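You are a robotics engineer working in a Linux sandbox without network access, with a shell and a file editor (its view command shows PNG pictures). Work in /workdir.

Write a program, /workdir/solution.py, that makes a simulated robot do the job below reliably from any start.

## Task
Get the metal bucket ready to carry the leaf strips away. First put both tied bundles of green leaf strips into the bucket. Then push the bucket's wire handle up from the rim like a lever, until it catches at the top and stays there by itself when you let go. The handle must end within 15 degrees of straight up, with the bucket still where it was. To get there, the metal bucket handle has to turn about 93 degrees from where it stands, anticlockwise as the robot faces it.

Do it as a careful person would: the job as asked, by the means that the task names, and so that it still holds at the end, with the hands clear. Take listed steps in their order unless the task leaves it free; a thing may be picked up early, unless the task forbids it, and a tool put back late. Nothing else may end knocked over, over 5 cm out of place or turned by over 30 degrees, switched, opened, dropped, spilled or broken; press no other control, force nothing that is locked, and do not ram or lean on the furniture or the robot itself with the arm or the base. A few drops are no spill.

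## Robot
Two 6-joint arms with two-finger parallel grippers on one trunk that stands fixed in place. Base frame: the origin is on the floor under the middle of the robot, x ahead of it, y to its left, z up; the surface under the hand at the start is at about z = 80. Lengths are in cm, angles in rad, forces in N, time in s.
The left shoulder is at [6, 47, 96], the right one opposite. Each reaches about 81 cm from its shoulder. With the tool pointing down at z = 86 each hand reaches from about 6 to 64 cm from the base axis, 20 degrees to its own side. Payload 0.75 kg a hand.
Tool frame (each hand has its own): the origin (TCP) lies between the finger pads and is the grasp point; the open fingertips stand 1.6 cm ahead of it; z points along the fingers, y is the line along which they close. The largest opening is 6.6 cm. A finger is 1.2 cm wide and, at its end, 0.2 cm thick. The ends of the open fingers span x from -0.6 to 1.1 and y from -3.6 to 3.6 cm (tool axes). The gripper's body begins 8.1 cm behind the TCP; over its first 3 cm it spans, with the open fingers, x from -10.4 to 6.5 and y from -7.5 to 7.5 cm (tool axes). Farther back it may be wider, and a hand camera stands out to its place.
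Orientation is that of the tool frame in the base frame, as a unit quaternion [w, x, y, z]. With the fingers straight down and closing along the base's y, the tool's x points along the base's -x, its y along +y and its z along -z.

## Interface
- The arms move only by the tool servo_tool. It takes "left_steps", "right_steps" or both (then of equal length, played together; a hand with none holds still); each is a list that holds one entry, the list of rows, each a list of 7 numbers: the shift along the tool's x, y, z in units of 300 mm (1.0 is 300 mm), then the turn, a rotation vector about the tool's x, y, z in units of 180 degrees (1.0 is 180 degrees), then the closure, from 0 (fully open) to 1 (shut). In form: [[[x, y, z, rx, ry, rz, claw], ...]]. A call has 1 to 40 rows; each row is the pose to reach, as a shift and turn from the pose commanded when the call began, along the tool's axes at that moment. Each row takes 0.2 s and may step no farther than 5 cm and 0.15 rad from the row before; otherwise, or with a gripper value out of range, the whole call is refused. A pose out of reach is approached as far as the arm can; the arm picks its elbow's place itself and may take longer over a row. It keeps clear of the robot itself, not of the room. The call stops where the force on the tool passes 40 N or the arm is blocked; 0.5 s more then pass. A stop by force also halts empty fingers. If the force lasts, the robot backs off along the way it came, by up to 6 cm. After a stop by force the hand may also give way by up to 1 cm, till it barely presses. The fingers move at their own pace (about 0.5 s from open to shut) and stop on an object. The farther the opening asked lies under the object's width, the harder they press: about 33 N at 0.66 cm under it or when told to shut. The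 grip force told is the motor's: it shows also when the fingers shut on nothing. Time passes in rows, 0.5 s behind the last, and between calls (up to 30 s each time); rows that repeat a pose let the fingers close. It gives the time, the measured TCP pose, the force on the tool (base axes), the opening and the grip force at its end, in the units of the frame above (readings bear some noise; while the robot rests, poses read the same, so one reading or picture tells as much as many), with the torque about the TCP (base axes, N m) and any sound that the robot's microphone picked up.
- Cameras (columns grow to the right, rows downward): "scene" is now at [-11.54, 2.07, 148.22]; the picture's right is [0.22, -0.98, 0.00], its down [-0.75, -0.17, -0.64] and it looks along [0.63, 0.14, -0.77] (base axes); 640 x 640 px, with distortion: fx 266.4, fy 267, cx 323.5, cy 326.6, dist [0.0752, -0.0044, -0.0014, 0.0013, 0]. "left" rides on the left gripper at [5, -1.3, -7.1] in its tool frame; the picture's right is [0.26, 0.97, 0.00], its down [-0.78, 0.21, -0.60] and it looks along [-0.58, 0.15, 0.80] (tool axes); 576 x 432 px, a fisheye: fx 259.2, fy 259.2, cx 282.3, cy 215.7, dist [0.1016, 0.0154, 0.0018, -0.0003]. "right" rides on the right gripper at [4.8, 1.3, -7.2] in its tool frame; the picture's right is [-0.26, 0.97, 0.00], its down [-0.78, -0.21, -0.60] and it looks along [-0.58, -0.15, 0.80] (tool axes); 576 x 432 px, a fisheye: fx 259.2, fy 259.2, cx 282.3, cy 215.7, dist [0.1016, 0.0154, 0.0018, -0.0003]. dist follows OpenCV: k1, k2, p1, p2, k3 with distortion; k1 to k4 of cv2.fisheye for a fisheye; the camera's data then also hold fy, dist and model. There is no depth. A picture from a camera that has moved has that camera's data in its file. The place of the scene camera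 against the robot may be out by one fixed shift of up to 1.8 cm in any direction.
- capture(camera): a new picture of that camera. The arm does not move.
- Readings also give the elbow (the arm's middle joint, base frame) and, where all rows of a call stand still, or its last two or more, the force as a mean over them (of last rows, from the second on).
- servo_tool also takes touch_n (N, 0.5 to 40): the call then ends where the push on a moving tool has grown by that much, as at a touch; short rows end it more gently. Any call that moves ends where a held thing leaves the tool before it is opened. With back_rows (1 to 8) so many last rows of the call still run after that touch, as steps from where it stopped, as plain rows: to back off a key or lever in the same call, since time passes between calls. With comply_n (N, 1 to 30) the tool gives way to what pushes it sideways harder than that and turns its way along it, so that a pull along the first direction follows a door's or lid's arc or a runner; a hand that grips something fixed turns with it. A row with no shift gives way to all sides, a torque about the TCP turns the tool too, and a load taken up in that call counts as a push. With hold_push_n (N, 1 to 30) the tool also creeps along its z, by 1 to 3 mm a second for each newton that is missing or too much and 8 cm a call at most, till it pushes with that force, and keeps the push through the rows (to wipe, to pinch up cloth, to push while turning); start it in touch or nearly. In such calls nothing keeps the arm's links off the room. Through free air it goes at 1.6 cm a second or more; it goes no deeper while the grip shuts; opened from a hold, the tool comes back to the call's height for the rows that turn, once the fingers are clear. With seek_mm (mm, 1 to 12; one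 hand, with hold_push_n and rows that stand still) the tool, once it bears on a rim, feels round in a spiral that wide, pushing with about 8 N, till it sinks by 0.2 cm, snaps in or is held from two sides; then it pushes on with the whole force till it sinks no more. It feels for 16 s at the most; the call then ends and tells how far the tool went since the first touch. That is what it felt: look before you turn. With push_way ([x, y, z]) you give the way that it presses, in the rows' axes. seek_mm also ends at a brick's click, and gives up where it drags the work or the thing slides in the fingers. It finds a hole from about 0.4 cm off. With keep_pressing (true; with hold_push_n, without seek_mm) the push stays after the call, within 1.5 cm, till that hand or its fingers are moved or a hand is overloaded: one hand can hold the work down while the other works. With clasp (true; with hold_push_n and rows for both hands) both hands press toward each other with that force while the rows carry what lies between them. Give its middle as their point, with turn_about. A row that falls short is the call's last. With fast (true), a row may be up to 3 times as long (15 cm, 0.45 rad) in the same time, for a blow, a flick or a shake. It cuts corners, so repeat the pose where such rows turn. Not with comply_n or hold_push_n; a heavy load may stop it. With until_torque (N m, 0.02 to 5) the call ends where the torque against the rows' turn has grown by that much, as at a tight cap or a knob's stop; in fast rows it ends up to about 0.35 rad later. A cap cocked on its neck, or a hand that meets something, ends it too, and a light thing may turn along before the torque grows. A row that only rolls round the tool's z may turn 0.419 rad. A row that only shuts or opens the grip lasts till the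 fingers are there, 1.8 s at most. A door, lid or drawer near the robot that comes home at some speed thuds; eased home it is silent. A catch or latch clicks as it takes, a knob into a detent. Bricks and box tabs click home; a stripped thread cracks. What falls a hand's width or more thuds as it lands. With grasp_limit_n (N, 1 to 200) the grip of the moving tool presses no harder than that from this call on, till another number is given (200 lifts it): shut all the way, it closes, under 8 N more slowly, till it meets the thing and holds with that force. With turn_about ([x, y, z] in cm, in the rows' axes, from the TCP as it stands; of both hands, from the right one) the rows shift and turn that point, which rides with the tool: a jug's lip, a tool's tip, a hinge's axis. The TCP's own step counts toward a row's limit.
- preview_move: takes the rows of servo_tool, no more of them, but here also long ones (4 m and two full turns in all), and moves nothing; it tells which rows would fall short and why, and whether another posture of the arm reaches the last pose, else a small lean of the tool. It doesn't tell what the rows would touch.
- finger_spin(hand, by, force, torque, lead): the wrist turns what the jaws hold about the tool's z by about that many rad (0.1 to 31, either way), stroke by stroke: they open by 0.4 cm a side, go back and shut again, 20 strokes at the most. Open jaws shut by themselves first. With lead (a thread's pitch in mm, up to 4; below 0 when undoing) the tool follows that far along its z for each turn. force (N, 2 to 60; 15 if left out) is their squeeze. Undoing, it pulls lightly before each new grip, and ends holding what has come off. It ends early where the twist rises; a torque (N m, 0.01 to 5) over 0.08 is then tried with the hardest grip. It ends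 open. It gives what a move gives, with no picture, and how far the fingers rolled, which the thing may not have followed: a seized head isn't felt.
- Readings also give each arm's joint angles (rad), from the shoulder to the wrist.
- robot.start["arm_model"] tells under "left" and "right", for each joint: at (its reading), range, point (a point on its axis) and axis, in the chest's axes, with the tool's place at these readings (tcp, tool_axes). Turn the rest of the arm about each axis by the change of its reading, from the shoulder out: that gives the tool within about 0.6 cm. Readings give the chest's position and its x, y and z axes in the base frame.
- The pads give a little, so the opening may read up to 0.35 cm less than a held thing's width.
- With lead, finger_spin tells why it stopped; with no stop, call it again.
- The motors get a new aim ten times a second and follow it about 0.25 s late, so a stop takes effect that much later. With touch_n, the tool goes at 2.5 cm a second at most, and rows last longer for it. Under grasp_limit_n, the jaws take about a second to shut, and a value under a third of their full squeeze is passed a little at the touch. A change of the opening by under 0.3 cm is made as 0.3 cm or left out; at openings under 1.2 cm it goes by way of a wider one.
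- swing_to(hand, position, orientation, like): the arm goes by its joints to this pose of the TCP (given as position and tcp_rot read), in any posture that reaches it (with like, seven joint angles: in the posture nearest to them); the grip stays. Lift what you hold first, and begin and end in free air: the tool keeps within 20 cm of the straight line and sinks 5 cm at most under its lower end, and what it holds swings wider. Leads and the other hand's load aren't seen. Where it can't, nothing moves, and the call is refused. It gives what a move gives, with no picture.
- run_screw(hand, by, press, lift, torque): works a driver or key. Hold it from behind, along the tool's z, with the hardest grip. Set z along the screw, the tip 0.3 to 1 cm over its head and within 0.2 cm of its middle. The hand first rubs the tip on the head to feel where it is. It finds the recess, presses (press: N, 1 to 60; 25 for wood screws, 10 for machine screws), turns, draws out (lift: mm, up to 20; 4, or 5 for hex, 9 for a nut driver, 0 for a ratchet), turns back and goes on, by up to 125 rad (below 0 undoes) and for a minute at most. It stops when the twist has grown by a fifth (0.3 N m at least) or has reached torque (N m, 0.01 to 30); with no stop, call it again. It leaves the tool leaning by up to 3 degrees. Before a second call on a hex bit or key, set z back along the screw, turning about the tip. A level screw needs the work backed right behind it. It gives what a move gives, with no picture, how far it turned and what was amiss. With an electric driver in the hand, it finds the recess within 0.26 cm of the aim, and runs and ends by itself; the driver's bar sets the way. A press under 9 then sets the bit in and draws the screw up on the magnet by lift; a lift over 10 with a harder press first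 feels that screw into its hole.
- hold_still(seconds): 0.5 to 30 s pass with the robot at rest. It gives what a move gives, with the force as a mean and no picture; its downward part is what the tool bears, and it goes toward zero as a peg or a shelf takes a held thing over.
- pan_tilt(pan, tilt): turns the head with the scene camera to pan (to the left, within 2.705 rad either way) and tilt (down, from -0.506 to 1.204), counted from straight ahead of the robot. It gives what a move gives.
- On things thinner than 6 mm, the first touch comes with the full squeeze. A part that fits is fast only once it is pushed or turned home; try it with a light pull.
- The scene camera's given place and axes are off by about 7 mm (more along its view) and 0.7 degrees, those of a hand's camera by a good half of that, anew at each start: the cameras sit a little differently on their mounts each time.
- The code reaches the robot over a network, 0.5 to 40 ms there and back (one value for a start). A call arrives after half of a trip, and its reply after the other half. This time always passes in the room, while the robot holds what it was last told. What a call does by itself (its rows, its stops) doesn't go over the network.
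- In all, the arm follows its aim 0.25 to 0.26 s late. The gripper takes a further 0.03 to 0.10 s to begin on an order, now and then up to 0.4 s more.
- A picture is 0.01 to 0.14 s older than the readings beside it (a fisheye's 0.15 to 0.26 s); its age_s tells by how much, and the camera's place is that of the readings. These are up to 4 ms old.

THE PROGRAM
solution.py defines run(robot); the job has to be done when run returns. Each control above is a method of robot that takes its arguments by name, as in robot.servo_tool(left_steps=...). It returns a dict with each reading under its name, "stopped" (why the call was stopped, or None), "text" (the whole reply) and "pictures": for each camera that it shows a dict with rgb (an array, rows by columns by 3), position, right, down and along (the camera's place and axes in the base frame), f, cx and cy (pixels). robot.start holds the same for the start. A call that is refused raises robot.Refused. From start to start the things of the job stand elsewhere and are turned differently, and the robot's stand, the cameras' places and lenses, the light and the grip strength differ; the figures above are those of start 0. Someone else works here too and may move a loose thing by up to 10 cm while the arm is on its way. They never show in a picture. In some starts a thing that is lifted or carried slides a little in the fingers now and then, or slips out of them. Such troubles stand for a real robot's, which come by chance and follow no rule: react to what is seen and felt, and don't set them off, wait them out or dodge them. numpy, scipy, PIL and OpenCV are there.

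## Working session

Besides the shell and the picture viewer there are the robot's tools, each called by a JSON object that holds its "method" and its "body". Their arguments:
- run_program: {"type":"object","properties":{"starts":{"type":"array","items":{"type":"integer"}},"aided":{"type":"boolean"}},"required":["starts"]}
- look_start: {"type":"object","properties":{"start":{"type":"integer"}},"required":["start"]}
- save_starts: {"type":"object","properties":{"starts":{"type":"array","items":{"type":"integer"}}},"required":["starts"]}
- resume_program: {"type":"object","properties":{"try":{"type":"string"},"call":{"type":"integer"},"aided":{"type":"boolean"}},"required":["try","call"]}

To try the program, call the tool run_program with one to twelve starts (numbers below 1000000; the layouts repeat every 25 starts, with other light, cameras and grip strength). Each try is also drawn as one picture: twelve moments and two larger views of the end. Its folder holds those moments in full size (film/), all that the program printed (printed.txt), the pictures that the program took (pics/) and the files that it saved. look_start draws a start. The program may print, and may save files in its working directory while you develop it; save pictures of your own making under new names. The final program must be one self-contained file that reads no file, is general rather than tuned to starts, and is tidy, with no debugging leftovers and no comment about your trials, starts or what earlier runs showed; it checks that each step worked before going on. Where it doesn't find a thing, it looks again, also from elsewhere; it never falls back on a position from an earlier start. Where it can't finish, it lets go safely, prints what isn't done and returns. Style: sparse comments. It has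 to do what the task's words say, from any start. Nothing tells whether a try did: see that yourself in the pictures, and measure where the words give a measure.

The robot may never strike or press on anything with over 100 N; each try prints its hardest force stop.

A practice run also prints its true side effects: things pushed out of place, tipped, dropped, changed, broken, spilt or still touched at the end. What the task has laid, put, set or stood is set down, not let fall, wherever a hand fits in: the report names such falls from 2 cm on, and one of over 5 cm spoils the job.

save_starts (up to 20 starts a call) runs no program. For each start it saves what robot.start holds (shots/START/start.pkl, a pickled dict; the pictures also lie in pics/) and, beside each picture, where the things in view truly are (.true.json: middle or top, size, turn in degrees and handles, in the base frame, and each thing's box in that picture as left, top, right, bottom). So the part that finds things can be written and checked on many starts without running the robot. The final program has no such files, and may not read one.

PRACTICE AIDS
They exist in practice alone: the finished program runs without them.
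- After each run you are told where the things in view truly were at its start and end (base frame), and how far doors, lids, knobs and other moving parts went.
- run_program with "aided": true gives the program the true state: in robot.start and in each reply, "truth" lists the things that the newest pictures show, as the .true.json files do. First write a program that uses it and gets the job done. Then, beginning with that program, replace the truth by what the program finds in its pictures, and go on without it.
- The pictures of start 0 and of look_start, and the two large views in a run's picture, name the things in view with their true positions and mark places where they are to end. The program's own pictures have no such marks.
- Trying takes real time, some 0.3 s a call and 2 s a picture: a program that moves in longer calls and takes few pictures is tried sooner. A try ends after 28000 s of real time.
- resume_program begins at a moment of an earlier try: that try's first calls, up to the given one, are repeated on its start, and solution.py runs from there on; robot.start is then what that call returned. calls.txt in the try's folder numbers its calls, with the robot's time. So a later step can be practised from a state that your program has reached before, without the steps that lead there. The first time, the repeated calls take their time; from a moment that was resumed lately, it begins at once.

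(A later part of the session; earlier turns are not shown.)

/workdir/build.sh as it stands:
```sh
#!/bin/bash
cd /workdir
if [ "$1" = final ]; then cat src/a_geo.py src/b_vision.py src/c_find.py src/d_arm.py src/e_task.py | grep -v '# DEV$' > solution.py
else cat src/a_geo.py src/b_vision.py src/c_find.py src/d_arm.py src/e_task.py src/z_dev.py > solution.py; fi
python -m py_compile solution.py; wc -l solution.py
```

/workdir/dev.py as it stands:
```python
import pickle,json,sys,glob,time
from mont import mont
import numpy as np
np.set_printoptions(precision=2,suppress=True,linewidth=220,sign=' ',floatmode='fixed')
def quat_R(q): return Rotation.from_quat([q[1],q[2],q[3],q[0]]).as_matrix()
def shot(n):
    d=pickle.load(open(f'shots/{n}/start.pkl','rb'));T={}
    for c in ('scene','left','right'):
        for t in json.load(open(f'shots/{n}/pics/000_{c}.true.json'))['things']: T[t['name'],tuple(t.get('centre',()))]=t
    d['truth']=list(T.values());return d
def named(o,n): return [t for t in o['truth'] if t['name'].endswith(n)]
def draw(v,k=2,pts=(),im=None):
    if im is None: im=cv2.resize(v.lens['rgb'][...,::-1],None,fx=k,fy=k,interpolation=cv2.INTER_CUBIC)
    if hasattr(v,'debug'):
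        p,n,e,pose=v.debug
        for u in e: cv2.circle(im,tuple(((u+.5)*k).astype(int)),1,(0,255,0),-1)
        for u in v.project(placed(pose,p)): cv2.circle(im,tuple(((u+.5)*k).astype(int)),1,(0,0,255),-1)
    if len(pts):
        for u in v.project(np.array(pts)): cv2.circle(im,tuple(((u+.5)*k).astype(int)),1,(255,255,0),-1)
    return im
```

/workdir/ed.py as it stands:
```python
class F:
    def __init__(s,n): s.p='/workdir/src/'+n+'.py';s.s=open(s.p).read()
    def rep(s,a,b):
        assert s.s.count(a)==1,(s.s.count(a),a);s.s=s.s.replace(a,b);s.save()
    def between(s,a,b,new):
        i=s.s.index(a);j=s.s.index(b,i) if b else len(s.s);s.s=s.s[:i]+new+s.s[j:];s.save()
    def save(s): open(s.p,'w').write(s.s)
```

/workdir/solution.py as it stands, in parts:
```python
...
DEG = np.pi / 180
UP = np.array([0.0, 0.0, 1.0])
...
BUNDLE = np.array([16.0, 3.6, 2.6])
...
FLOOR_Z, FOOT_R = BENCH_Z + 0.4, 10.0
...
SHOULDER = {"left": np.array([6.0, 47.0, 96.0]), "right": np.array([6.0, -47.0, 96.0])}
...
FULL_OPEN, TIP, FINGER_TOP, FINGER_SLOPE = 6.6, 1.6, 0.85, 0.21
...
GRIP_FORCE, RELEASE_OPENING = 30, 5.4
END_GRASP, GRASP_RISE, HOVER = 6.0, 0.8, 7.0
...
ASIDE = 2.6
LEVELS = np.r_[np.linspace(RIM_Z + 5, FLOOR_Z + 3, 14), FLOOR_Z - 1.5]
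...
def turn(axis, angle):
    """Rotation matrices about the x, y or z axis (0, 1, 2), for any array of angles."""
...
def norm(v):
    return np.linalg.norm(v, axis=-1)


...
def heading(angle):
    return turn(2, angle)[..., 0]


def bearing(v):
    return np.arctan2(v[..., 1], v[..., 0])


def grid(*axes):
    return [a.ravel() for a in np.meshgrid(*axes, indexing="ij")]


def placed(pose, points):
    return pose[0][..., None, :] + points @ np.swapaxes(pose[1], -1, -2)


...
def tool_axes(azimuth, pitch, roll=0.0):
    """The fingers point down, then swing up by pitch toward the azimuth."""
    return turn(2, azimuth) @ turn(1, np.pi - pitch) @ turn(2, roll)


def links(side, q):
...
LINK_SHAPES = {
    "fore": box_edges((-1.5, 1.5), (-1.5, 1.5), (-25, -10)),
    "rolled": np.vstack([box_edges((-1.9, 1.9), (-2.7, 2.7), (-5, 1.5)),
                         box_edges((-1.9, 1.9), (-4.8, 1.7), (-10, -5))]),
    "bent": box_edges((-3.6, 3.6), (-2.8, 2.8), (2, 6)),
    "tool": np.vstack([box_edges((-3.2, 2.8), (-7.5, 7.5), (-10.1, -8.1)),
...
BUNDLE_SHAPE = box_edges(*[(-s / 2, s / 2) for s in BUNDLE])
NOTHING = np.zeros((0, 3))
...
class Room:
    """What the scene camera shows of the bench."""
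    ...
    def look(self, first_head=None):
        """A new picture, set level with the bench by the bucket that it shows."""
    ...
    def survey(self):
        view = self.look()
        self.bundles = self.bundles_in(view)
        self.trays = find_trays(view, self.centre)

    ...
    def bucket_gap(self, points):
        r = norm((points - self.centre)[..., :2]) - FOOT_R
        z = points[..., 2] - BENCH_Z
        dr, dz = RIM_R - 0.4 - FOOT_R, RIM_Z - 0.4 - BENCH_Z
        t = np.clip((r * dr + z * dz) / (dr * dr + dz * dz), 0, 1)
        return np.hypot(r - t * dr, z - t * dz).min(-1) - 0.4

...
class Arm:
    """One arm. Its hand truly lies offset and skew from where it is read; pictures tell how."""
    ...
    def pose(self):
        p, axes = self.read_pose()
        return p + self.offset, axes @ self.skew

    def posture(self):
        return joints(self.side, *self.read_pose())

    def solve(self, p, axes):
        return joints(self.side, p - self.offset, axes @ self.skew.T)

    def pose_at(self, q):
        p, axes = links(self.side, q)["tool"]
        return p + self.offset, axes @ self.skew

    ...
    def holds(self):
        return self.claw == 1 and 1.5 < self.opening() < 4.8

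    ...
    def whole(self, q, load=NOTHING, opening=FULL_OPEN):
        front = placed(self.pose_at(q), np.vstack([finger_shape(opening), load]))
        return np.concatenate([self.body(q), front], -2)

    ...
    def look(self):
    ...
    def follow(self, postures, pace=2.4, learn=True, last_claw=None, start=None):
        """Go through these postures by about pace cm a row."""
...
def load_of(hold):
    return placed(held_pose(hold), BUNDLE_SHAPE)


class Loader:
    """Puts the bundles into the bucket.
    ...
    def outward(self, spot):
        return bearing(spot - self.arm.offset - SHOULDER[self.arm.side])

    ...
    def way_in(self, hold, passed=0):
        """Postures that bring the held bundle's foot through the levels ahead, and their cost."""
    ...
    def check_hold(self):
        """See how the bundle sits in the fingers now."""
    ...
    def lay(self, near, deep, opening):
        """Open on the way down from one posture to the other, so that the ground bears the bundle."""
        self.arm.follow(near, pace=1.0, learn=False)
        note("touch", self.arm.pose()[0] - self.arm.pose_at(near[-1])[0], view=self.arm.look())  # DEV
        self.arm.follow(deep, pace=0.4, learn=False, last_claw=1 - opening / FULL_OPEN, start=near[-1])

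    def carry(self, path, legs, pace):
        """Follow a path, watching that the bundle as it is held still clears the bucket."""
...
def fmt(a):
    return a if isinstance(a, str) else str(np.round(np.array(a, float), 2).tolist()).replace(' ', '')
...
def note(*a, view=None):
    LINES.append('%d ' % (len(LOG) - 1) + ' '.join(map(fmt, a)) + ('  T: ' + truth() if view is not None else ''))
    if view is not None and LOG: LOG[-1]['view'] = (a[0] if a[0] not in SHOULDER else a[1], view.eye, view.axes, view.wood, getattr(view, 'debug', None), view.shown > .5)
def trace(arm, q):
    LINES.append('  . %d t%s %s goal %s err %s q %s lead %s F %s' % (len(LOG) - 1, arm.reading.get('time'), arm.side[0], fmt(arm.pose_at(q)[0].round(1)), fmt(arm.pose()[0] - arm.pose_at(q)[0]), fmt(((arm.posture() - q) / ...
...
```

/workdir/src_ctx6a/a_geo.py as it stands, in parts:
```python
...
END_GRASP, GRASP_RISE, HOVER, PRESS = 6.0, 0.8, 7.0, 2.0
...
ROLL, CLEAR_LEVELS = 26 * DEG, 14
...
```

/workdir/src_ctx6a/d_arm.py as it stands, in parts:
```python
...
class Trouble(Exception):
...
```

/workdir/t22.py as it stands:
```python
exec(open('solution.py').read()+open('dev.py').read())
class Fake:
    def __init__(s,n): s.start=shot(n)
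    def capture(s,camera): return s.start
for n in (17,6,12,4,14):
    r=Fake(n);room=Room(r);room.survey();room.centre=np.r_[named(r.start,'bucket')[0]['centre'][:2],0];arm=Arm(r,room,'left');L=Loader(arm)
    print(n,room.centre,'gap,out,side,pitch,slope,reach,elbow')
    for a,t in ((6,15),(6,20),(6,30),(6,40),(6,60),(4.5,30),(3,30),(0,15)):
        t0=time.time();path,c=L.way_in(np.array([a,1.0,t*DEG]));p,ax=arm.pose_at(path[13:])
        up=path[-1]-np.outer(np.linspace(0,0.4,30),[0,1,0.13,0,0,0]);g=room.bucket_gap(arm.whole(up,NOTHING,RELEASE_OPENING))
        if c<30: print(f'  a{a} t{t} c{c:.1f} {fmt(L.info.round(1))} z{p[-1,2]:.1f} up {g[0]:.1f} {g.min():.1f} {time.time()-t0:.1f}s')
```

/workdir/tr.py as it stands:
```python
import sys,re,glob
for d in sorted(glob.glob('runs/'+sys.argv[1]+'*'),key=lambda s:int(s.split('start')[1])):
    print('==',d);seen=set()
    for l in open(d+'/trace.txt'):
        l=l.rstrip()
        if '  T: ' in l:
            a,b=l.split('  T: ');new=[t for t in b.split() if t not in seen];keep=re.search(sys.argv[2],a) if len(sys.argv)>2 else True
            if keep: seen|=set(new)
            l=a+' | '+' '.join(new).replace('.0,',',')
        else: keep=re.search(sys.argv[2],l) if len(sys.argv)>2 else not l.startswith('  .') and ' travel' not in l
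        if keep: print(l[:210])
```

```bash
cd /workdir && cat > e8.py <<'EOF'
from ed import F
e=F('e_task')
e.between('''        out, side, pitch = grid(''','''        total = 20 * norm''','''        states = np.stack(grid(np.r_[-10:0:2, 0:8:0.5], [0, 1, 2], np.r_[2:10:0.4, 10:16]), -1)
        changes = 0.02 * norm(states[:, None] - states) ** 2
        out, roll, pitch = (states * [1, 5 * DEG, 5 * DEG]).T
        side, slope = (-1) ** self.laid, hold[2] + pitch
        axes = tool_axes(azimuth, pitch, -side * roll)
        hanging = load_of(hold) @ np.swapaxes(axes, 1, 2)
        heel = hanging[:, 0] @ turn(2, azimuth)
        base = room.centre + np.c_[out, side * ASIDE - heel[:, 1] - BUNDLE[1] / 2, -hanging[..., 2].min(1)] @ turn(2, azimuth).T
        # It must neither stand on end nor be so flat or far from the wall that it slides down.
        reach = FOOT_R - out - heel[:, 0]
        unsteady = (0.15 * abs(reach - 7) + 0.6 * (reach - 9).clip(0) + 5 * roll
                    + 4 * abs(slope - 75 * DEG) + 15 * (abs(slope - 70 * DEG) - 9 * DEG).clip(0))
''')
e.rep("out[last], side[last], pitch","out[last], roll[last] / DEG, pitch")
EOF
PYTHONPATH=. python e8.py && ./build.sh && python -c "
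exec(open('solution.py').read());print(BUNDLE_SHAPE[0])" && python t22.py
```

```text
1269 solution.py
[-8.  -1.8 -1.3]
17 [ 36.00   3.00   0.00] gap,out,side,pitch,slope,reach,elbow
  a6 t15 c9.1 [0.7,6.5,0.0,42.0,57.0,9.2,1.5] z91.9 up 0.8 0.8 1.4s
  a6 t20 c4.9 [1.0,6.0,0.0,42.0,62.0,8.5,1.5] z92.3 up 1.0 1.0 1.2s
  a6 t30 c2.5 [1.3,5.5,0.0,42.0,72.0,6.6,1.6] z92.9 up 1.3 1.3 1.4s
  a6 t40 c1.9 [1.7,5.0,0.0,34.0,74.0,6.6,1.4] z93.0 up 1.7 1.7 1.3s
  a6 t60 c2.0 [1.8,2.5,0.0,16.0,76.0,8.7,1.2] z93.0 up 1.8 1.8 1.4s
  a4.5 t30 c3.2 [1.2,5.5,0.0,38.0,68.0,7.1,1.5] z91.4 up 1.2 1.2 1.3s
  a3 t30 c6.2 [0.8,5.0,0.0,34.0,64.0,7.8,1.5] z89.8 up 0.8 0.8 1.4s
6 [41.00 -2.00  0.00] gap,out,side,pitch,slope,reach,elbow
  a6 t15 c12.3 [0.6,6.5,0.0,38.0,53.0,10.1,1.0] z91.5 up 0.7 0.7 0.9s
  a6 t20 c7.6 [0.8,6.5,0.0,40.0,60.0,8.5,1.0] z92.2 up 0.8 0.8 1.0s
  a6 t30 c2.9 [1.2,5.5,0.0,40.0,70.0,7.1,1.1] z92.8 up 1.2 1.2 0.9s
  a6 t40 c1.9 [1.7,5.0,0.0,34.0,74.0,6.6,1.0] z93.0 up 1.7 1.7 0.9s
  a6 t60 c2.0 [1.8,3.0,0.0,18.0,78.0,7.7,0.6] z93.1 up 1.8 1.8 1.1s
  a4.5 t30 c6.2 [0.8,6.0,0.0,36.0,66.0,7.0,1.0] z91.3 up 0.8 0.8 1.1s
  a3 t30 c12.1 [0.5,4.0,0.0,30.0,60.0,9.5,1.0] z89.6 up 0.5 0.5 1.3s
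12 [46.00 -2.00  0.00] gap,out,side,pitch,slope,reach,elbow
  a6 t15 c21.9 [0.4,2.5,0.0,32.0,47.0,15.4,0.9] z90.7 up 0.4 0.4 0.7s
  a6 t20 c14.6 [0.4,6.0,0.0,38.0,58.0,9.5,0.8] z92.0 up 0.4 0.4 0.9s
  a6 t30 c5.0 [0.9,6.0,0.0,38.0,68.0,7.1,0.7] z92.7 up 0.9 0.9 1.0s
  a6 t40 c2.0 [1.5,4.5,0.0,34.0,74.0,7.1,0.8] z93.0 up 1.5 1.5 0.9s
  a6 t60 c3.1 [1.4,1.5,0.0,20.0,80.0,8.7,0.4] z93.1 up 1.4 1.4 0.8s
  a4.5 t30 c10.6 [0.5,4.0,0.0,32.0,62.0,9.8,0.8] z91.0 up 0.5 0.5 0.9s
  a3 t30 c24.5 [0.3,0.5,0.0,20.0,50.0,14.8,0.8] z88.8 up 0.3 0.3 0.8s
4 [41.00 -7.00  0.00] gap,out,side,pitch,slope,reach,elbow
  a6 t20 c15.5 [0.5,3.5,0.0,36.0,56.0,12.4,0.8] z91.8 up 0.5 0.5 0.8s
  a6 t30 c6.2 [0.8,4.5,0.0,38.0,68.0,8.6,0.8] z92.7 up 0.8 0.8 1.1s
  a6 t40 c2.1 [1.5,4.5,0.0,34.0,74.0,7.1,0.6] z93.0 up 1.5 1.5 1.0s
  a6 t60 c5.6 [1.0,1.0,0.0,22.0,82.0,8.7,0.5] z93.1 up 1.0 1.0 1.0s
  a4.5 t30 c11.7 [0.6,2.5,0.0,30.0,60.0,11.8,0.8] z90.9 up 0.6 0.6 0.9s
14 [ 41.00 -12.00   0.00] gap,out,side,pitch,slope,reach,elbow
  a6 t30 c20.1 [0.2,2.5,0.0,38.0,68.0,10.6,0.4] z92.7 up 0.2 0.2 0.8s
  a6 t40 c21.3 [0.2,3.0,0.0,40.0,80.0,7.2,0.4] z93.1 up 0.2 0.2 0.8s
  a6 t60 c24.7 [0.2,2.5,0.0,38.0,98.0,3.3,0.4] z92.8 up 0.2 0.2 0.8s
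```

```bash
cd /workdir && cat > e9.py <<'EOF'
from ed import F
e=F('e_task')
e.between('''        arm, room, azimuth = self.arm, self.room, self.outward(self.room.centre)''','''        total = 20 * norm''','''        arm, room, side = self.arm, self.room, (-1) ** self.laid
        azimuth = self.outward(room.centre) + side * FAN
        out, pitch = grid(np.r_[-10:0, 0:8:0.5], np.r_[10:50:2, 50:80:5] * DEG)
        changes = 0.02 * ((out[:, None] - out) ** 2 + ((pitch[:, None] - pitch) / (5 * DEG)) ** 2)
        axes, slope = tool_axes(azimuth, pitch), hold[2] + pitch
        hanging = load_of(hold) @ np.swapaxes(axes, 1, 2)
        heel = hanging[range(len(out)), hanging[..., 2].argmin(1)]
        base = placed((room.centre, turn(2, azimuth)), np.c_[out, np.full(len(out), side * ASIDE), -heel[:, 2]])
        # It must neither stand on end nor be so flat or far from the wall that it slides down.
        reach = FOOT_R - out - heel @ heading(azimuth)
        unsteady = (0.15 * abs(reach - 7) + 0.6 * (reach - 9).clip(0)
                    + 4 * abs(slope - 75 * DEG) + 15 * (abs(slope - 70 * DEG) - 9 * DEG).clip(0))
''')
e.rep("out[last], roll[last] / DEG, pitch","out[last], pitch")
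F('a_geo').rep("ASIDE = 2.6","ASIDE, FAN = 2.0, 12 * DEG")
EOF
PYTHONPATH=. python e9.py && ./build.sh && sed -i 's/for n in (17,6,12,4,14)/for n in (17,6,4,14)/; s/((6,15),(6,20),/((6,20),/' t22.py && python t22.py && cat > t30.py <<'EOF'
exec(open('solution.py').read()+open('dev.py').read())
class Fake:
    def __init__(s,n): s.start=shot(n)
    def capture(s,camera): return s.start
r=Fake(14);room=Room(r);room.survey();room.centre=np.r_[41.,-12,0];arm=Arm(r,room,'left');L=Loader(arm)
for FAN,ASIDE in ((0,0),(12*DEG,2),(20*DEG,1.6),(28*DEG,1.2)):
  for press in (1.5,1.0,0.5):
    LEVELS[-1]=FLOOR_Z-press
    path,c=L.way_in(np.array([6.3,1.0,40*DEG]));fr=links('left',path[-1])
    print(round(FAN/DEG),press,fmt(L.info.round(1)),{k:round(float(room.bucket_gap(placed(fr[k],s))),1) for k,s in LINK_SHAPES.items()},LINK_SHAPES['tool'][room.bucket_gap(placed(fr['tool'],LINK_SHAPES['tool'])[:,None]).argmin()])
EOF
python t30.py
```

```text
1268 solution.py
17 [ 36.00   3.00   0.00] gap,out,side,pitch,slope,reach,elbow
  a6 t20 c8.5 [0.7,5.5,42.0,62.0,9.0,1.6] z92.3 up 0.7 0.7 0.5s
  a6 t30 c3.0 [1.2,5.5,42.0,72.0,6.6,1.6] z92.9 up 1.2 1.2 0.5s
  a6 t40 c1.5 [2.1,4.5,34.0,74.0,7.1,1.5] z93.0 up 2.1 2.1 0.5s
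  a6 t60 c2.1 [1.6,3.5,18.0,78.0,7.2,1.2] z93.1 up 1.6 1.6 0.5s
  a4.5 t30 c3.7 [1.1,6.0,36.0,66.0,7.0,1.5] z91.3 up 1.1 1.1 0.5s
  a3 t30 c7.4 [0.7,5.5,32.0,62.0,7.6,1.5] z89.7 up 0.9 0.9 0.6s
6 [41.00 -2.00  0.00] gap,out,side,pitch,slope,reach,elbow
  a6 t20 c12.6 [0.5,6.5,38.0,58.0,9.0,1.0] z92.0 up 0.5 0.5 0.3s
  a6 t30 c4.7 [1.0,6.0,38.0,68.0,7.1,1.1] z92.7 up 1.0 1.0 0.3s
  a6 t40 c1.6 [2.0,4.5,34.0,74.0,7.1,1.1] z93.0 up 2.0 2.0 0.3s
  a6 t60 c1.7 [2.1,3.0,18.0,78.0,7.7,0.7] z93.1 up 2.1 2.1 0.3s
  a4.5 t30 c7.3 [0.8,5.5,32.0,62.0,8.3,1.0] z91.0 up 0.8 0.8 0.3s
  a3 t30 c15.0 [0.5,3.0,24.0,54.0,11.6,1.0] z89.2 up 0.5 0.5 0.4s
4 [41.00 -7.00  0.00] gap,out,side,pitch,slope,reach,elbow
  a6 t20 c16.8 [0.5,3.0,34.0,54.0,13.4,0.9] z91.6 up 0.5 0.5 0.3s
  a6 t30 c7.8 [0.7,4.0,38.0,68.0,9.1,0.9] z92.7 up 0.7 0.7 0.3s
  a6 t40 c2.4 [1.3,3.5,36.0,76.0,7.7,0.8] z93.0 up 1.3 1.3 0.3s
  a6 t60 c3.2 [1.7,1.5,22.0,82.0,8.2,0.4] z93.1 up 1.7 1.7 0.3s
  a4.5 t30 c12.7 [0.6,2.0,30.0,60.0,12.3,0.8] z90.9 up 0.6 0.6 0.3s
14 [ 41.00 -12.00   0.00] gap,out,side,pitch,slope,reach,elbow
  a6 t30 c13.3 [0.5,1.5,34.0,64.0,12.6,0.4] z92.5 up 0.5 0.5 0.2s
  a6 t40 c8.2 [0.6,2.0,36.0,76.0,9.2,0.4] z93.0 up 0.6 0.6 0.2s
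  a6 t60 c16.4 [0.4,1.0,34.0,94.0,8.3,0.5] z92.9 up 0.4 0.4 0.2s
0 1.5 [0.7,2.0,38.0,78.0,8.7,0.5] {'fore': 6.6, 'rolled': 1.1, 'bent': 0.7, 'tool': 2.3} [  2.80  -7.50 -10.10]
0 1.0 [0.8,2.0,38.0,78.0,8.7,0.5] {'fore': 6.6, 'rolled': 1.5, 'bent': 0.8, 'tool': 2.4} [  2.80  -7.50 -10.10]
0 0.5 [1.0,2.0,38.0,78.0,8.7,0.5] {'fore': 6.6, 'rolled': 1.9, 'bent': 1.0, 'tool': 2.4} [  2.80  -7.50 -10.10]
12 1.5 [0.9,2.0,36.0,76.0,9.2,0.4] {'fore': 6.0, 'rolled': 0.9, 'bent': 0.9, 'tool': 0.9} [  2.80   7.50 -10.10]
12 1.0 [1.0,2.5,38.0,78.0,8.2,0.4] {'fore': 6.1, 'rolled': 1.0, 'bent': 1.0, 'tool': 1.1} [  2.80   7.50 -10.10]
12 0.5 [1.0,3.0,40.0,80.0,7.2,0.4] {'fore': 6.2, 'rolled': 1.0, 'bent': 1.1, 'tool': 1.2} [  2.80   7.50 -10.10]
20 1.5 [0.3,2.0,38.0,78.0,8.7,0.5] {'fore': 6.4, 'rolled': 0.4, 'bent': 0.3, 'tool': 1.1} [  2.80   7.50 -10.10]
20 1.0 [0.4,2.5,40.0,80.0,7.7,0.5] {'fore': 6.4, 'rolled': 0.4, 'bent': 0.4, 'tool': 1.2} [  2.80   7.50 -10.10]
20 0.5 [0.4,2.0,38.0,78.0,8.7,0.5] {'fore': 6.4, 'rolled': 1.3, 'bent': 0.4, 'tool': 1.2} [  2.80   7.50 -10.10]
28 1.5 [0.0,4.0,36.0,76.0,7.2,0.4] {'fore': 5.5, 'rolled': -0.4, 'bent': 0.5, 'tool': 0.5} [  2.80   7.50 -10.10]
28 1.0 [0.0,4.0,36.0,76.0,7.2,0.4] {'fore': 5.6, 'rolled': -0.0, 'bent': 0.5, 'tool': 0.5} [  2.80   7.50 -10.10]
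28 0.5 [0.0,4.0,36.0,76.0,7.2,0.4] {'fore': 5.7, 'rolled': 0.4, 'bent': 0.5, 'tool': 0.5} [  2.80   7.50 -10.10]
```

```bash
cd /workdir && cat > e10.py <<'EOF'
from ed import F
e=F('e_task')
F('a_geo').rep("ASIDE, FAN = 2.0, 12 * DEG","ASIDE, FAN, PRESS = 2.2, 9 * DEG, 1.3")
F('a_geo').rep("FLOOR_Z - 1.5]","FLOOR_Z - PRESS]")
e.between('''        self.cost_allowed = 1.3''','''    def work_at_bench''','''        self.cost_allowed = 1.2 * costs.min() + 5
        costs = 0.4 * (costs - costs.min()) + 1.5 * (holds[:, 0] - END_GRASP)
        self.end_holds, self.hold_costs = holds[costs < 1.6], costs[costs < 1.6]

''')
e.rep("np.arange(20, 41, 5) * DEG), -1)\n        costs","np.arange(25, 41, 5) * DEG), -1)\n        costs")
e.between('''    def lay(self, near, deep, opening):''','''    def carry(''','''    def release(self, p, axes, opening):
        """Open while sinking through a pose, so that the ground bears the bundle."""
        near, deep = self.arm.solve(p + np.outer([0.5, 0], UP), axes)
        note("touch", self.arm.pose()[0] - self.arm.pose_at(near)[0], view=self.arm.look())  # DEV
        self.arm.follow(deep, pace=0.2, learn=False, last_claw=1 - opening / FULL_OPEN, start=near)
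        note("after", view=self.arm.look())  # DEV

    def stand(self, p, axes):
        """Sink till the floor holds the hand up or swings the bundle in the fingers; then let go."""
        arm, tilt, start = self.arm, self.hold[2], self.arm.posture()
        for low in p - np.outer(np.arange(4) * 0.7, UP):
            near, deeper = arm.solve(low + np.outer([0.5, -0.7], UP), axes)
            arm.follow(near, pace=0.8, learn=False, start=start)
            self.check_hold()
            borne = arm.pose()[0][2] > low[2] + 1.0 or abs(self.hold[2] - tilt) > 4 * DEG
            if borne or self.room.bucket_gap(arm.whole(deeper, NOTHING, RELEASE_OPENING)) < 0.3:
                break
            start = near
        self.release(low, axes, RELEASE_OPENING)

''')
e.rep('''            self.lay([arm.solve(p + UP, axes)], arm.solve(p, axes), FULL_OPEN)''','''            arm.follow(arm.solve(p + 0.5 * UP, axes), pace=1.0, learn=False)
            self.release(p, axes, FULL_OPEN)''')
e.rep('''path[1:CLEAR_LEVELS], 3, 1.6)
        path, cost = self.way_in(self.hold, CLEAR_LEVELS)''','''path[1:-1], 3, 1.6)
        path, cost = self.way_in(self.hold, len(LEVELS) - 1)''')
e.rep("self.lay(path[:-2], path[-2:], RELEASE_OPENING)","self.stand(*arm.pose_at(path[-1]))")
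EOF
PYTHONPATH=. python e10.py && ./build.sh && cat > dz.py <<'EOF'
exec(open('solution.py').read()+open('dev.py').read())
for d in sorted(glob.glob('runs/'+sys.argv[1]+'*')):
    L=pickle.load(open(d+'/log.pkl','rb'));s=d[14:];T=open(d+'/trace.txt').read().split('\n');K0=np.array(named(L[0],'bucket')[0]['centre'])*[1,1,0]
    R=turn(2,bearing(K0-SHOULDER['left']));rest=None
    for l in T:
        w=l.split()
        if len(w)<2: continue
        if w[1]=='rest': rest=eval(w[3]);n=0
        if w[1]=='hold' and rest: n+=1
        if w[1]=='touch' and rest:
            i=int(w[0]);p=np.array(next(o for o in L[i::-1] if 'left_position' in o)['left_position'])
            t=min(named(L[i],'bundle'),key=lambda t:norm(t['centre']-p+5*UP))
            K=norm((np.array(named(L[i+2],'bucket')[0]['centre'])-K0)[:2])
            s+=' | g%.1f s%d r%.1f n%d e%.1f i%d f%.1f K%.1f ->'%(rest[0],rest[3],rest[4],n,eval(w[2])[2],t['tilt'],t['foot_top_z'][0],K);rest=None
            for t in named(L[i+2],'bundle'): s+=' %s i%d'%(fmt(((t['centre']-K0)@R).round(1)),t['tilt'])
        if w[1]=='inside':
            s+=' || in %s %s'%(w[2],w[3])+''.join(' i%d'%t['tilt'] for t in named(L[int(w[0])],'bundle'))
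    print(s)
EOF
```

```text
1283 solution.py
```

{"method": "run_program", "body": {"starts": [204,139,211,217], "aided": true}}

```text
start 204: the program ran to its end; ended at 147 s after 88 calls; force stops 0; side effects: none; picture: runs/030_start204/film.png
truly, at the start (base frame, cm): fresh strip bundle middle [44.3, 35.5, 81.3], turned 28.0 degrees; metal bucket middle [41.0, -7.0, 93.0], turned 0.0 degrees; fresh strip bundle middle [44.3, 19.7, 81.3], turned 170.0 degrees; metal bucket handle middle [41.0, -16.3, 103.5], turned to 93.0 degrees (shut 93.0, open -93.0)
truly, at the end (base frame, cm): fresh strip bundle middle [41.7, -7.7, 81.7], turned 108.0 degrees; metal bucket middle [41.0, -6.7, 93.0], turned 0.0 degrees; fresh strip bundle middle [41.2, -13.3, 90.6], turned -73.0 degrees; metal bucket handle middle [41.0, -6.9, 113.3], turned to 1.4 degrees (shut 93.0, open -93.0)
truly, parts that move: metal bucket handle turns from 93 (shut) to -93 (open) degrees: 93 at the start, 1.4 to 93 on the way, 1.4 at the end; left bench drawer slides from 0 (shut) to 320 (open) mm: 0 at the start, 0 to 0 on the way, 0 at the end; part of a fresh leaf strip turns from 0 (shut) to 45 (open) degrees: 0 at the start, 0 to 0 on the way, 0 at the end; part of a fresh leaf strip turns from 0 (shut) to 45 (open) degrees: 0 at the start, 0 to 0 on the way, 0 at the end; part of a fresh leaf strip turns from 0 (shut) to 45 (open) degrees: 0 at the start, 0 to 0 on the way, 0 at the end; part of a fresh leaf strip turns from 0 (shut) to 45 (open) degrees: 0 at the start, 0 to 0 on the way, 0 at the end; part of a fresh leaf strip turns from 0 (shut) to 45 (open) degrees: -3.2 at the start, -3.2 to -3.2 on the way, -3.2 at the end; part of a fresh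 leaf strip turns from 0 (shut) to 45 (open) degrees: 0 at the start, 0 to 0 on the way, 0 at the end
Done: both bundles are in the bucket and its handle stands upright.

start 139: the program ran to its end; ended at 178 s after 105 calls; force stops 0; side effects: none; picture: runs/030_start139/film.png
truly, at the start (base frame, cm): fresh strip bundle middle [38.8, 31.1, 81.3], turned 174.0 degrees; metal bucket middle [41.0, -12.0, 93.0], turned 0.0 degrees; fresh strip bundle middle [42.9, 12.6, 81.3], turned -174.0 degrees; metal bucket handle middle [41.0, -21.3, 103.5], turned to 93.0 degrees (shut 93.0, open -93.0); part of a fresh leaf strip middle [57.2, -42.3, 80.4], turned to -3.8 degrees (shut 0.0, open 45.0)
truly, at the end (base frame, cm): fresh strip bundle middle [41.6, -13.0, 81.7], turned -67.0 degrees; metal bucket middle [41.0, -11.9, 93.0], turned 0.0 degrees; fresh strip bundle middle [36.8, -12.8, 83.0], turned -75.0 degrees; metal bucket handle middle [41.0, -12.3, 113.3], turned to 2.2 degrees (shut 93.0, open -93.0); part of a fresh leaf strip middle [57.2, -42.3, 80.4], turned to -3.8 degrees (shut 0.0, open 45.0)
truly, parts that move: metal bucket handle turns from 93 (shut) to -93 (open) degrees: 93 at the start, 2.2 to 93 on the way, 2.2 at the end; part of a fresh leaf strip turns from 0 (shut) to 45 (open) degrees: -3.8 at the start, -3.8 to -3.8 on the way, -3.8 at the end; left bench drawer slides from 0 (shut) to 320 (open) mm: 0 at the start, 0 to 0 on the way, 0 at the end; part of a fresh leaf strip turns from 0 (shut) to 45 (open) degrees: 0 at the start, 0 to 0 on the way, 0 at the end; part of a fresh leaf strip turns from 0 (shut) to 45 (open) degrees: -0 at the start, -0 to -0 on the way, -0 at the end; middle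 bench drawer slides from 0 (shut) to 320 (open) mm: 0 at the start, 0 to 0 on the way, 0 at the end; part of a fresh leaf strip turns from 0 (shut) to 45 (open) degrees: -3.2 at the start, -3.2 to -3.2 on the way, -3.2 at the end; part of a fresh leaf strip turns from 0 (shut) to 45 (open) degrees: 0 at the start, 0 to 0 on the way, 0 at the end
Done: both bundles are in the bucket and its handle stands upright.

start 211: the program ran to its end; ended at 147 s after 92 calls; force stops 0; side effects: none; picture: runs/030_start211/film.png
truly, at the start (base frame, cm): fresh strip bundle middle [50.5, 42.3, 81.3], turned 93.0 degrees; metal bucket middle [46.0, 3.0, 93.0], turned 0.0 degrees; fresh strip bundle middle [42.2, 25.4, 81.3], turned 44.0 degrees; metal bucket handle middle [46.0, -6.3, 103.5], turned to 93.0 degrees (shut 93.0, open -93.0)
truly, at the end (base frame, cm): fresh strip bundle middle [51.6, 1.1, 87.9], turned -44.0 degrees; metal bucket middle [45.9, 3.2, 93.0], turned -1.0 degrees; fresh strip bundle middle [47.0, -2.7, 87.8], turned -63.0 degrees; metal bucket handle middle [45.9, 3.3, 113.3], turned to -0.4 degrees (shut 93.0, open -93.0)
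truly, parts that move: metal bucket handle turns from 93 (shut) to -93 (open) degrees: 93 at the start, -0.4 to 93 on the way, -0.4 at the end; left bench drawer slides from 0 (shut) to 320 (open) mm: 0 at the start, 0 to 0 on the way, 0 at the end; part of a fresh leaf strip turns from 0 (shut) to 45 (open) degrees: 3.2 at the start, 3.2 to 3.2 on the way, 3.2 at the end; part of a fresh leaf strip turns from 0 (shut) to 45 (open) degrees: -0 at the start, -0 to -0 on the way, -0 at the end; part of a fresh leaf strip turns from 0 (shut) to 45 (open) degrees: -0 at the start, -0 to -0 on the way, -0 at the end; part of a fresh leaf strip turns from 0 (shut) to 45 (open) degrees: 0 at the start, 0 to 0 on the way, 0 at the end; part of a fresh leaf strip turns from 0 (shut) to 45 (open) degrees: 0 at the start, 0 to 0 on the way, 0 at the end; part of a fresh leaf strip turns from 0 (shut) to 45 (open) degrees: 0 at the start, 0 to 0 on the way, 0 at the end
Done: both bundles are in the bucket and its handle stands upright.

start 217: the program ran to its end; ended at 170 s after 105 calls; force stops 0; side effects: none; picture: runs/030_start217/film.png
truly, at the start (base frame, cm): fresh strip bundle middle [43.0, 39.9, 81.3], turned 113.0 degrees; metal bucket middle [36.0, 3.0, 93.0], turned 0.0 degrees; fresh strip bundle middle [38.4, 24.7, 81.3], turned -152.0 degrees; metal bucket handle middle [36.0, -6.3, 103.5], turned to 93.0 degrees (shut 93.0, open -93.0); leaf trimming middle [54.0, -43.5, 80.2], turned 25.0 degrees; cabbage seedling middle [58.8, 42.8, 86.5], turned 0.0 degrees
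truly, at the end (base frame, cm): fresh strip bundle middle [42.3, 1.4, 88.1], turned -50.0 degrees; metal bucket middle [36.0, 3.3, 93.0], turned 0.0 degrees; fresh strip bundle middle [36.7, 2.1, 81.7], turned -62.0 degrees; metal bucket handle middle [36.0, 3.4, 113.3], turned to -0.6 degrees (shut 93.0, open -93.0); leaf trimming middle [54.0, -43.5, 80.2], turned 25.0 degrees; cabbage seedling middle [58.8, 42.8, 86.5], turned 0.0 degrees
truly, parts that move: metal bucket handle turns from 93 (shut) to -93 (open) degrees: 93 at the start, -0.6 to 93 on the way, -0.6 at the end; left bench drawer slides from 0 (shut) to 320 (open) mm: 0 at the start, 0 to 0 on the way, 0 at the end; part of a fresh leaf strip turns from 0 (shut) to 45 (open) degrees: 3.8 at the start, 3.8 to 3.8 on the way, 3.8 at the end; part of a fresh leaf strip turns from 0 (shut) to 45 (open) degrees: 3.7 at the start, 3.7 to 3.7 on the way, 3.7 at the end; part of a fresh leaf strip turns from 0 (shut) to 45 (open) degrees: 3.2 at the start, 3.2 to 3.2 on the way, 3.2 at the end; part of a fresh leaf strip turns from 0 (shut) to 45 (open) degrees: -0 at the start, -0 to -0 on the way, -0 at the end; part of a fresh leaf strip turns from 0 (shut) to 45 (open) degrees: 0 at the start, 0 to 0 on the way, 0 at the end; part of a fresh leaf strip turns from 0 (shut) to 45 (open) degrees: 0 at the start, 0 to 0 on the way, 0 at the end
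Done: both bundles are in the bucket and its handle stands upright.
```

```bash
cd /workdir && python dz.py 030; for s in 204 139 217; do python tr.py 030_start$s '.' | sed -n '/ rest /,/ after/p' | cut -c1-150 | sed 's/ lead [^ ]*//'; done
```

```text
139 | g0.6 s81 r6.7 n2 e1.1 i76 f80.4 K0.0 -> [1.3,-0.1,81.7] i0 [-20.2,14.2,81.3] i0 | g0.6 s82 r7.0 n1 e3.0 i77 f82.8 K0.0 -> [1.3,0.0,81.7] i0 [-0.6,-3.2,83.6] i27 || in 105.5 [8.7,19.29] i0 i30
204 | g1.3 s74 r8.4 n2 e1.1 i72 f80.4 K0.0 -> [1.2,-0.1,81.7] i0 [-20.6,17.3,81.3] i0 | g1.4 s74 r7.0 n1 e2.5 i74 f82.8 K0.0 -> [1.2,-0.1,81.7] i0 [5.7,-3.5,90.7] i62 || in 73.25 [5.82,17.71] i0 i62
211 | g1.9 s74 r7.1 n1 e0.7 i75 f80.4 K0.0 -> [5.5,2.7,88.0] i57 [-19.1,12.3,81.3] i0 | g2.0 s75 r6.7 n1 e0.7 i71 f80.4 K0.0 -> [5.5,2.7,88.0] i57 [5.2,-3.1,87.8] i57 || in 85.75 [12.66,12.71] i57 i58
217 | g1.5 s69 r6.4 n1 e0.7 i69 f80.4 K0.0 -> [5.1,4.1,88.1] i62 [-16.6,14.2,81.3] i0 | g1.6 s74 r6.8 n2 e1.0 i68 f80.4 K0.0 -> [5.1,4.1,88.1] i62 [1.4,-0.1,81.7] i0 || in 83.5 [9.69,17.23] i62 i0
25 rest 2.53 [1.31,3.0,34.0,74.72,8.41,0.74]
  . 26 t40.9 l goal [43.4,-10.6,93.4] err [0.08,0.07,0.42] q [0.2,-0.6,0.4,-0.3,-0.3,0.2] F [-0.7,1.8,5.6]
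27 hold [5.7,0.98,40.72] [5.72,1.03,41.14] 3.2 | b[44.5,-7.6,88.5,127,73,80.4]
  . 28 t42.2 l goal [43.4,-10.6,92.7] err [0.25,0.04,1.05] q [0.1,-0.5,-0.7,0.3,0.5,-0.6] F [-10.0,16.0,5.9]
29 hold [5.72,1.03,41.14] [5.63,1.09,40.07] 3.2 | b[44.6,-7.6,88.4,129,72,80.4]
30 touch [0.25,0.04,1.05] | 
  . 31 t44.2 l goal [43.4,-10.6,92.2] err [0.25,0.08,0.02] q [0.2,0.1,-0.1,0.3,-0.2,-0.3] F [5.4,-9.2,6.4]
32 after | b[41.6,-8.1,81.7,108,0,80.4]
57 rest 2.19 [1.39,4.0,36.0,74.43,6.98,0.7]
  . 58 t88.1 l goal [39.3,-14.3,93.9] err [-0.02,-0.66,2.55] q [-0.3,-1.6,-0.4,-0.1,-1.6,0.1] F [15.2,-26.5,20.8]
59 hold [6.03,1.59,38.43] [6.04,1.57,37.94] 3.2 | b[41.6,-8.1,81.6,108,0,80.3] b[40.7,-12.3,90.8,-69,74,82.8]
60 touch [-0.02,-0.66,2.55] | 
  . 61 t90.0 l goal [39.3,-14.3,93.4] err [-0.25,-0.26,0.11] q [-0.3,-0.3,0.7,0.1,-1.0,-0.0] F [4.6,-8.3,6.5]
62 after | b[41.2,-13.7,90.7,-72,62,83.0]
43 rest 9.47 [0.58,2.0,36.0,81.59,6.73,0.48]
  . 44 t73.1 l goal [44.6,-11.7,94.4] err [0.13,-0.13,0.41] q [0.0,0.6,-1.8,-0.0,0.7,0.1] F [-15.5,24.2,-3.1]
45 hold [6.5,2.13,45.59] [6.4,2.29,46.56] 3.17 | b[44,-12.2,88.5,-50,77,80.4]
  . 46 t74.5 l goal [44.6,-11.7,93.7] err [0.19,-0.24,1.1] q [0.0,1.1,-3.8,-0.0,1.8,0.2] F [12.6,-21.4,11.1]
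47 hold [6.4,2.29,46.56] [6.33,2.27,45.35] 3.17 | b[44.1,-12.3,88.5,-51,76,80.4]
48 touch [0.19,-0.24,1.1] | 
  . 49 t76.4 l goal [44.6,-11.7,93.2] err [0.07,-0.09,0.52] q [0.0,0.3,-1.5,0.0,0.9,0.2] F [7.5,-11.7,4.4]
50 after | b[41.6,-13.2,81.7,-67,0,80.4]
75 rest 9.49 [0.59,2.0,36.0,82.05,6.95,0.45]
  . 76 t120.2 l goal [40.4,-14.2,94.1] err [-0.07,-0.56,3.03] q [-0.3,-1.3,-1.7,0.1,-0.6,0.3] F [-9.1,15.1,7.3]
77 hold [6.23,1.74,46.05] [6.23,1.7,46.04] 3.17 | b[41.6,-13.1,81.6,-67,0,80.3] b[39.4,-15,90.9,-69,77,82.8]
78 touch [-0.07,-0.56,3.03] | b[39.4,-14.9,90.9,-70,77,82.8]
  . 79 t122.3 l goal [40.4,-14.2,93.6] err [-0.08,-0.27,0.99] q [-0.2,-0.0,-1.4,0.2,0.4,0.2] F [-0.2,-0.5,2.3]
80 after | b[41.7,-13.1,81.7,-67,0,80.4] b[37.9,-13.1,83.6,-83,27,80.5]
25 rest 2.47 [1.48,5.5,42.0,69.99,6.43,1.57]
  . 26 t44.7 l goal [42.0,-0.5,93.6] err [0.21,-0.09,0.7] q [0.1,-0.5,-0.2,0.2,-0.4,-0.4] F [4.8,-4.1,10.2]
27 hold [5.77,1.66,27.99] [5.74,1.72,24.2] 3.24 | b[41.2,1.4,88.4,-59,69,80.4]
28 touch [0.21,-0.09,0.7] | b[41.2,1.3,88.4,-59,69,80.4]
  . 29 t46.7 l goal [42.0,-0.5,93.1] err [0.17,0.08,0.04] q [0.1,-0.0,0.1,0.4,-0.4,-0.5] F [2.0,-2.5,5.9]
30 after | b[42.3,1.1,88.1,-47,62,80.4]
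73 rest 1.99 [1.59,4.5,40.0,74.03,6.78,1.58]
  . 74 t112.7 l goal [36.6,-3.0,93.8] err [-0.0,-0.13,0.32] q [-0.0,-0.2,-0.1,-0.6,-0.2,0.0] F [8.3,-12.8,3.3]
75 hold [5.99,1.37,34.03] [5.99,1.38,33.87] 3.24 | b[35.7,-1.1,88.4,-72,68,80.4]
  . 76 t114.0 l goal [36.6,-3.0,93.1] err [0.1,-0.22,0.97] q [0.0,-0.7,-0.1,-0.8,-0.5,-0.1] F [1.6,-4.2,9.9]
77 hold [5.99,1.38,33.87] [6.02,1.33,34.07] 3.24 | b[35.8,-1.2,88.3,-72,68,80.4]
78 touch [0.1,-0.22,0.97] | 
  . 79 t115.9 l goal [36.6,-3.0,92.6] err [0.05,0.01,0.18] q [0.1,-0.2,0.1,-0.3,-0.3,0.2] F [1.1,-3.8,5.9]
80 after | b[42.3,1.1,88.1,-50,62,80.4] b[36.7,1.8,81.7,-62,0,80.4]
```

```bash
cd /workdir
cat > e11.py <<'EOF'
from ed import F
e=F('e_task')
F('a_geo').rep("FLOOR_Z + 3, 14)","FLOOR_Z + 3.5, 14)")
F('a_geo').rep("9 * DEG, 1.3","9 * DEG, 1.0")
e.rep("def way_in(self, hold, passed=0):","def way_in(self, hold, passed=0, roll=0.0):")
e.rep("tool_axes(azimuth, pitch), hold","tool_axes(azimuth, pitch, -side * roll), hold")
e.between('''        # It must neither stand''','''        total = 20''','''        # Too flat or too far from the wall, it would slide down.
        reach = FOOT_R - out - heel @ heading(azimuth)
        unsteady = (0.2 * abs(reach - 4.5) + 0.3 * (reach - 6).clip(0, 3)
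                    + 2 * abs(slope - 78 * DEG) + 15 * (abs(slope - 78 * DEG) - 10 * DEG).clip(0))
''')
e.between('''    def release(self''','''    def carry(''','''    def release(self, posture, opening):
        """Open while pressing on a little, so that the ground bears the bundle."""
        p, axes = self.arm.pose_at(posture)
        note("touch", self.arm.pose()[0] - p, view=self.arm.look())  # DEV
        self.arm.follow(self.arm.solve(p - 0.3 * UP, axes), learn=False,
                        last_claw=1 - opening / FULL_OPEN, start=posture)
        note("after", view=self.arm.look())  # DEV

    def feel_ground(self, posture):
        """Sink till the hand is held up or the bundle swings. Gives the posture and the lag in height."""
        arm, tilt, start = self.arm, self.hold[2], self.arm.posture()
        p, axes = arm.pose_at(posture)
        steps = arm.solve(p - np.outer(np.arange(5) * 0.6, UP), axes)
        for posture, deeper in zip(steps, steps[1:]):
            arm.follow(posture, pace=0.8, learn=False, start=start)
            self.check_hold()
            start, lag = posture, (arm.pose()[0] - arm.pose_at(posture)[0])[2]
            if (lag > 0.5 or abs(self.hold[2] - tilt) > 5 * DEG
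                    or self.room.bucket_gap(arm.whole(deeper, NOTHING, RELEASE_OPENING)) < 0.3):
                break
        return posture, lag

    def stand(self):
        """Stand the bundle on the floor; where it meets the other one, roll its foot aside."""
        arm, posture = self.arm, None
        for roll in (0, 10 * DEG, 20 * DEG):
            (above, pressed), cost = self.way_in(self.hold, len(LEVELS) - 2, roll)
            note("rest", cost, self.info)  # DEV
            if cost > 1.3 * self.cost_allowed:
                break
            arm.follow(above, pace=1.0, learn=posture is None)
            posture, lag = self.feel_ground(pressed)
            if lag < 0.7 * BUNDLE[2]:
                break
        if posture is None:
            raise Trouble("a bundle shifted in the fingers")
        try:
            self.release(posture, RELEASE_OPENING)
        finally:
            self.laid += not arm.holds()

''')
e.rep('''            arm.follow(arm.solve(p + 0.5 * UP, axes), pace=1.0, learn=False)
            self.release(p, axes, FULL_OPEN)''','''            low = arm.solve(p + 0.3 * UP, axes)
            arm.follow(low, pace=1.0, learn=False)
            self.release(low, FULL_OPEN)''')
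e.between('''        path, cost = self.way_in(self.hold, len(LEVELS) - 1)''','''    def leave_bucket''','''        self.stand()

''')
EOF
PYTHONPATH=. python e11.py && ./build.sh && sed -i 's/((6,20),(6,30),(6,40),(6,60),(4.5,30),(3,30),(0,15))/((6,25),(6,30),(6,40),(6,45),(6,60),(4.5,30))/' t22.py && python t22.py
```

```text
1298 solution.py
17 [ 36.00   3.00   0.00] gap,out,side,pitch,slope,reach,elbow
  a6 t25 c6.2 [0.8,6.5,46.0,71.0,5.9,1.6] z93.4 up 0.8 0.8 0.5s
  a6 t30 c2.7 [1.2,6.5,44.0,74.0,5.1,1.6] z93.5 up 1.2 1.2 0.5s
  a6 t40 c1.5 [2.0,6.0,38.0,78.0,4.7,1.5] z93.6 up 2.2 2.2 0.5s
  a6 t45 c1.6 [2.0,6.0,34.0,79.0,4.4,1.4] z93.6 up 2.0 2.0 0.5s
  a6 t60 c1.7 [2.0,4.5,24.0,84.0,4.7,1.3] z93.6 up 2.0 2.0 0.5s
  a4.5 t30 c5.6 [0.9,6.5,40.0,70.0,5.6,1.5] z91.9 up 1.0 1.0 0.5s
6 [41.00 -2.00  0.00] gap,out,side,pitch,slope,reach,elbow
  a6 t25 c7.3 [0.8,7.0,42.0,67.0,6.4,1.1] z93.2 up 0.8 0.8 0.3s
  a6 t30 c4.8 [0.9,7.0,42.0,72.0,5.1,1.1] z93.4 up 1.0 1.0 0.3s
  a6 t40 c1.6 [1.9,6.0,38.0,78.0,4.7,1.0] z93.6 up 1.9 1.9 0.4s
  a6 t45 c1.6 [2.0,6.0,34.0,79.0,4.4,0.9] z93.6 up 2.0 2.0 0.4s
  a6 t60 c1.6 [2.3,4.0,26.0,86.0,4.7,0.9] z93.5 up 2.3 2.3 0.4s
  a4.5 t30 c9.4 [0.5,6.5,38.0,68.0,6.1,1.0] z91.9 up 0.5 0.5 0.4s
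4 [41.00 -7.00  0.00] gap,out,side,pitch,slope,reach,elbow
  a6 t25 c9.3 [0.8,4.0,40.0,65.0,9.8,0.9] z93.1 up 0.8 0.8 0.3s
  a6 t30 c6.1 [0.9,4.5,40.0,70.0,8.1,0.9] z93.3 up 0.9 0.9 0.3s
  a6 t40 c3.1 [1.1,5.0,38.0,78.0,5.7,0.7] z93.6 up 1.1 1.1 0.3s
  a6 t45 c2.4 [1.4,5.0,36.0,81.0,4.9,0.7] z93.6 up 1.4 1.4 0.3s
  a6 t60 c1.9 [1.9,3.5,28.0,88.0,4.7,0.4] z93.5 up 1.9 1.9 0.3s
  a4.5 t30 c10.7 [0.7,3.0,34.0,64.0,10.4,0.9] z91.6 up 0.7 0.7 0.3s
14 [ 41.00 -12.00   0.00] gap,out,side,pitch,slope,reach,elbow
  a6 t25 c14.5 [0.5,2.0,36.0,61.0,12.8,0.5] z92.8 up 0.5 0.5 0.2s
  a6 t30 c11.2 [0.5,2.5,38.0,68.0,10.6,0.5] z93.2 up 0.5 0.5 0.2s
  a6 t40 c8.0 [0.7,2.5,38.0,78.0,8.2,0.5] z93.6 up 0.7 0.7 0.2s
  a6 t45 c7.6 [0.7,2.5,38.0,83.0,6.9,0.5] z93.6 up 0.7 0.7 0.2s
  a6 t60 c10.0 [0.7,2.0,36.0,96.0,6.8,0.4] z93.4 up 0.7 0.7 0.2s
```

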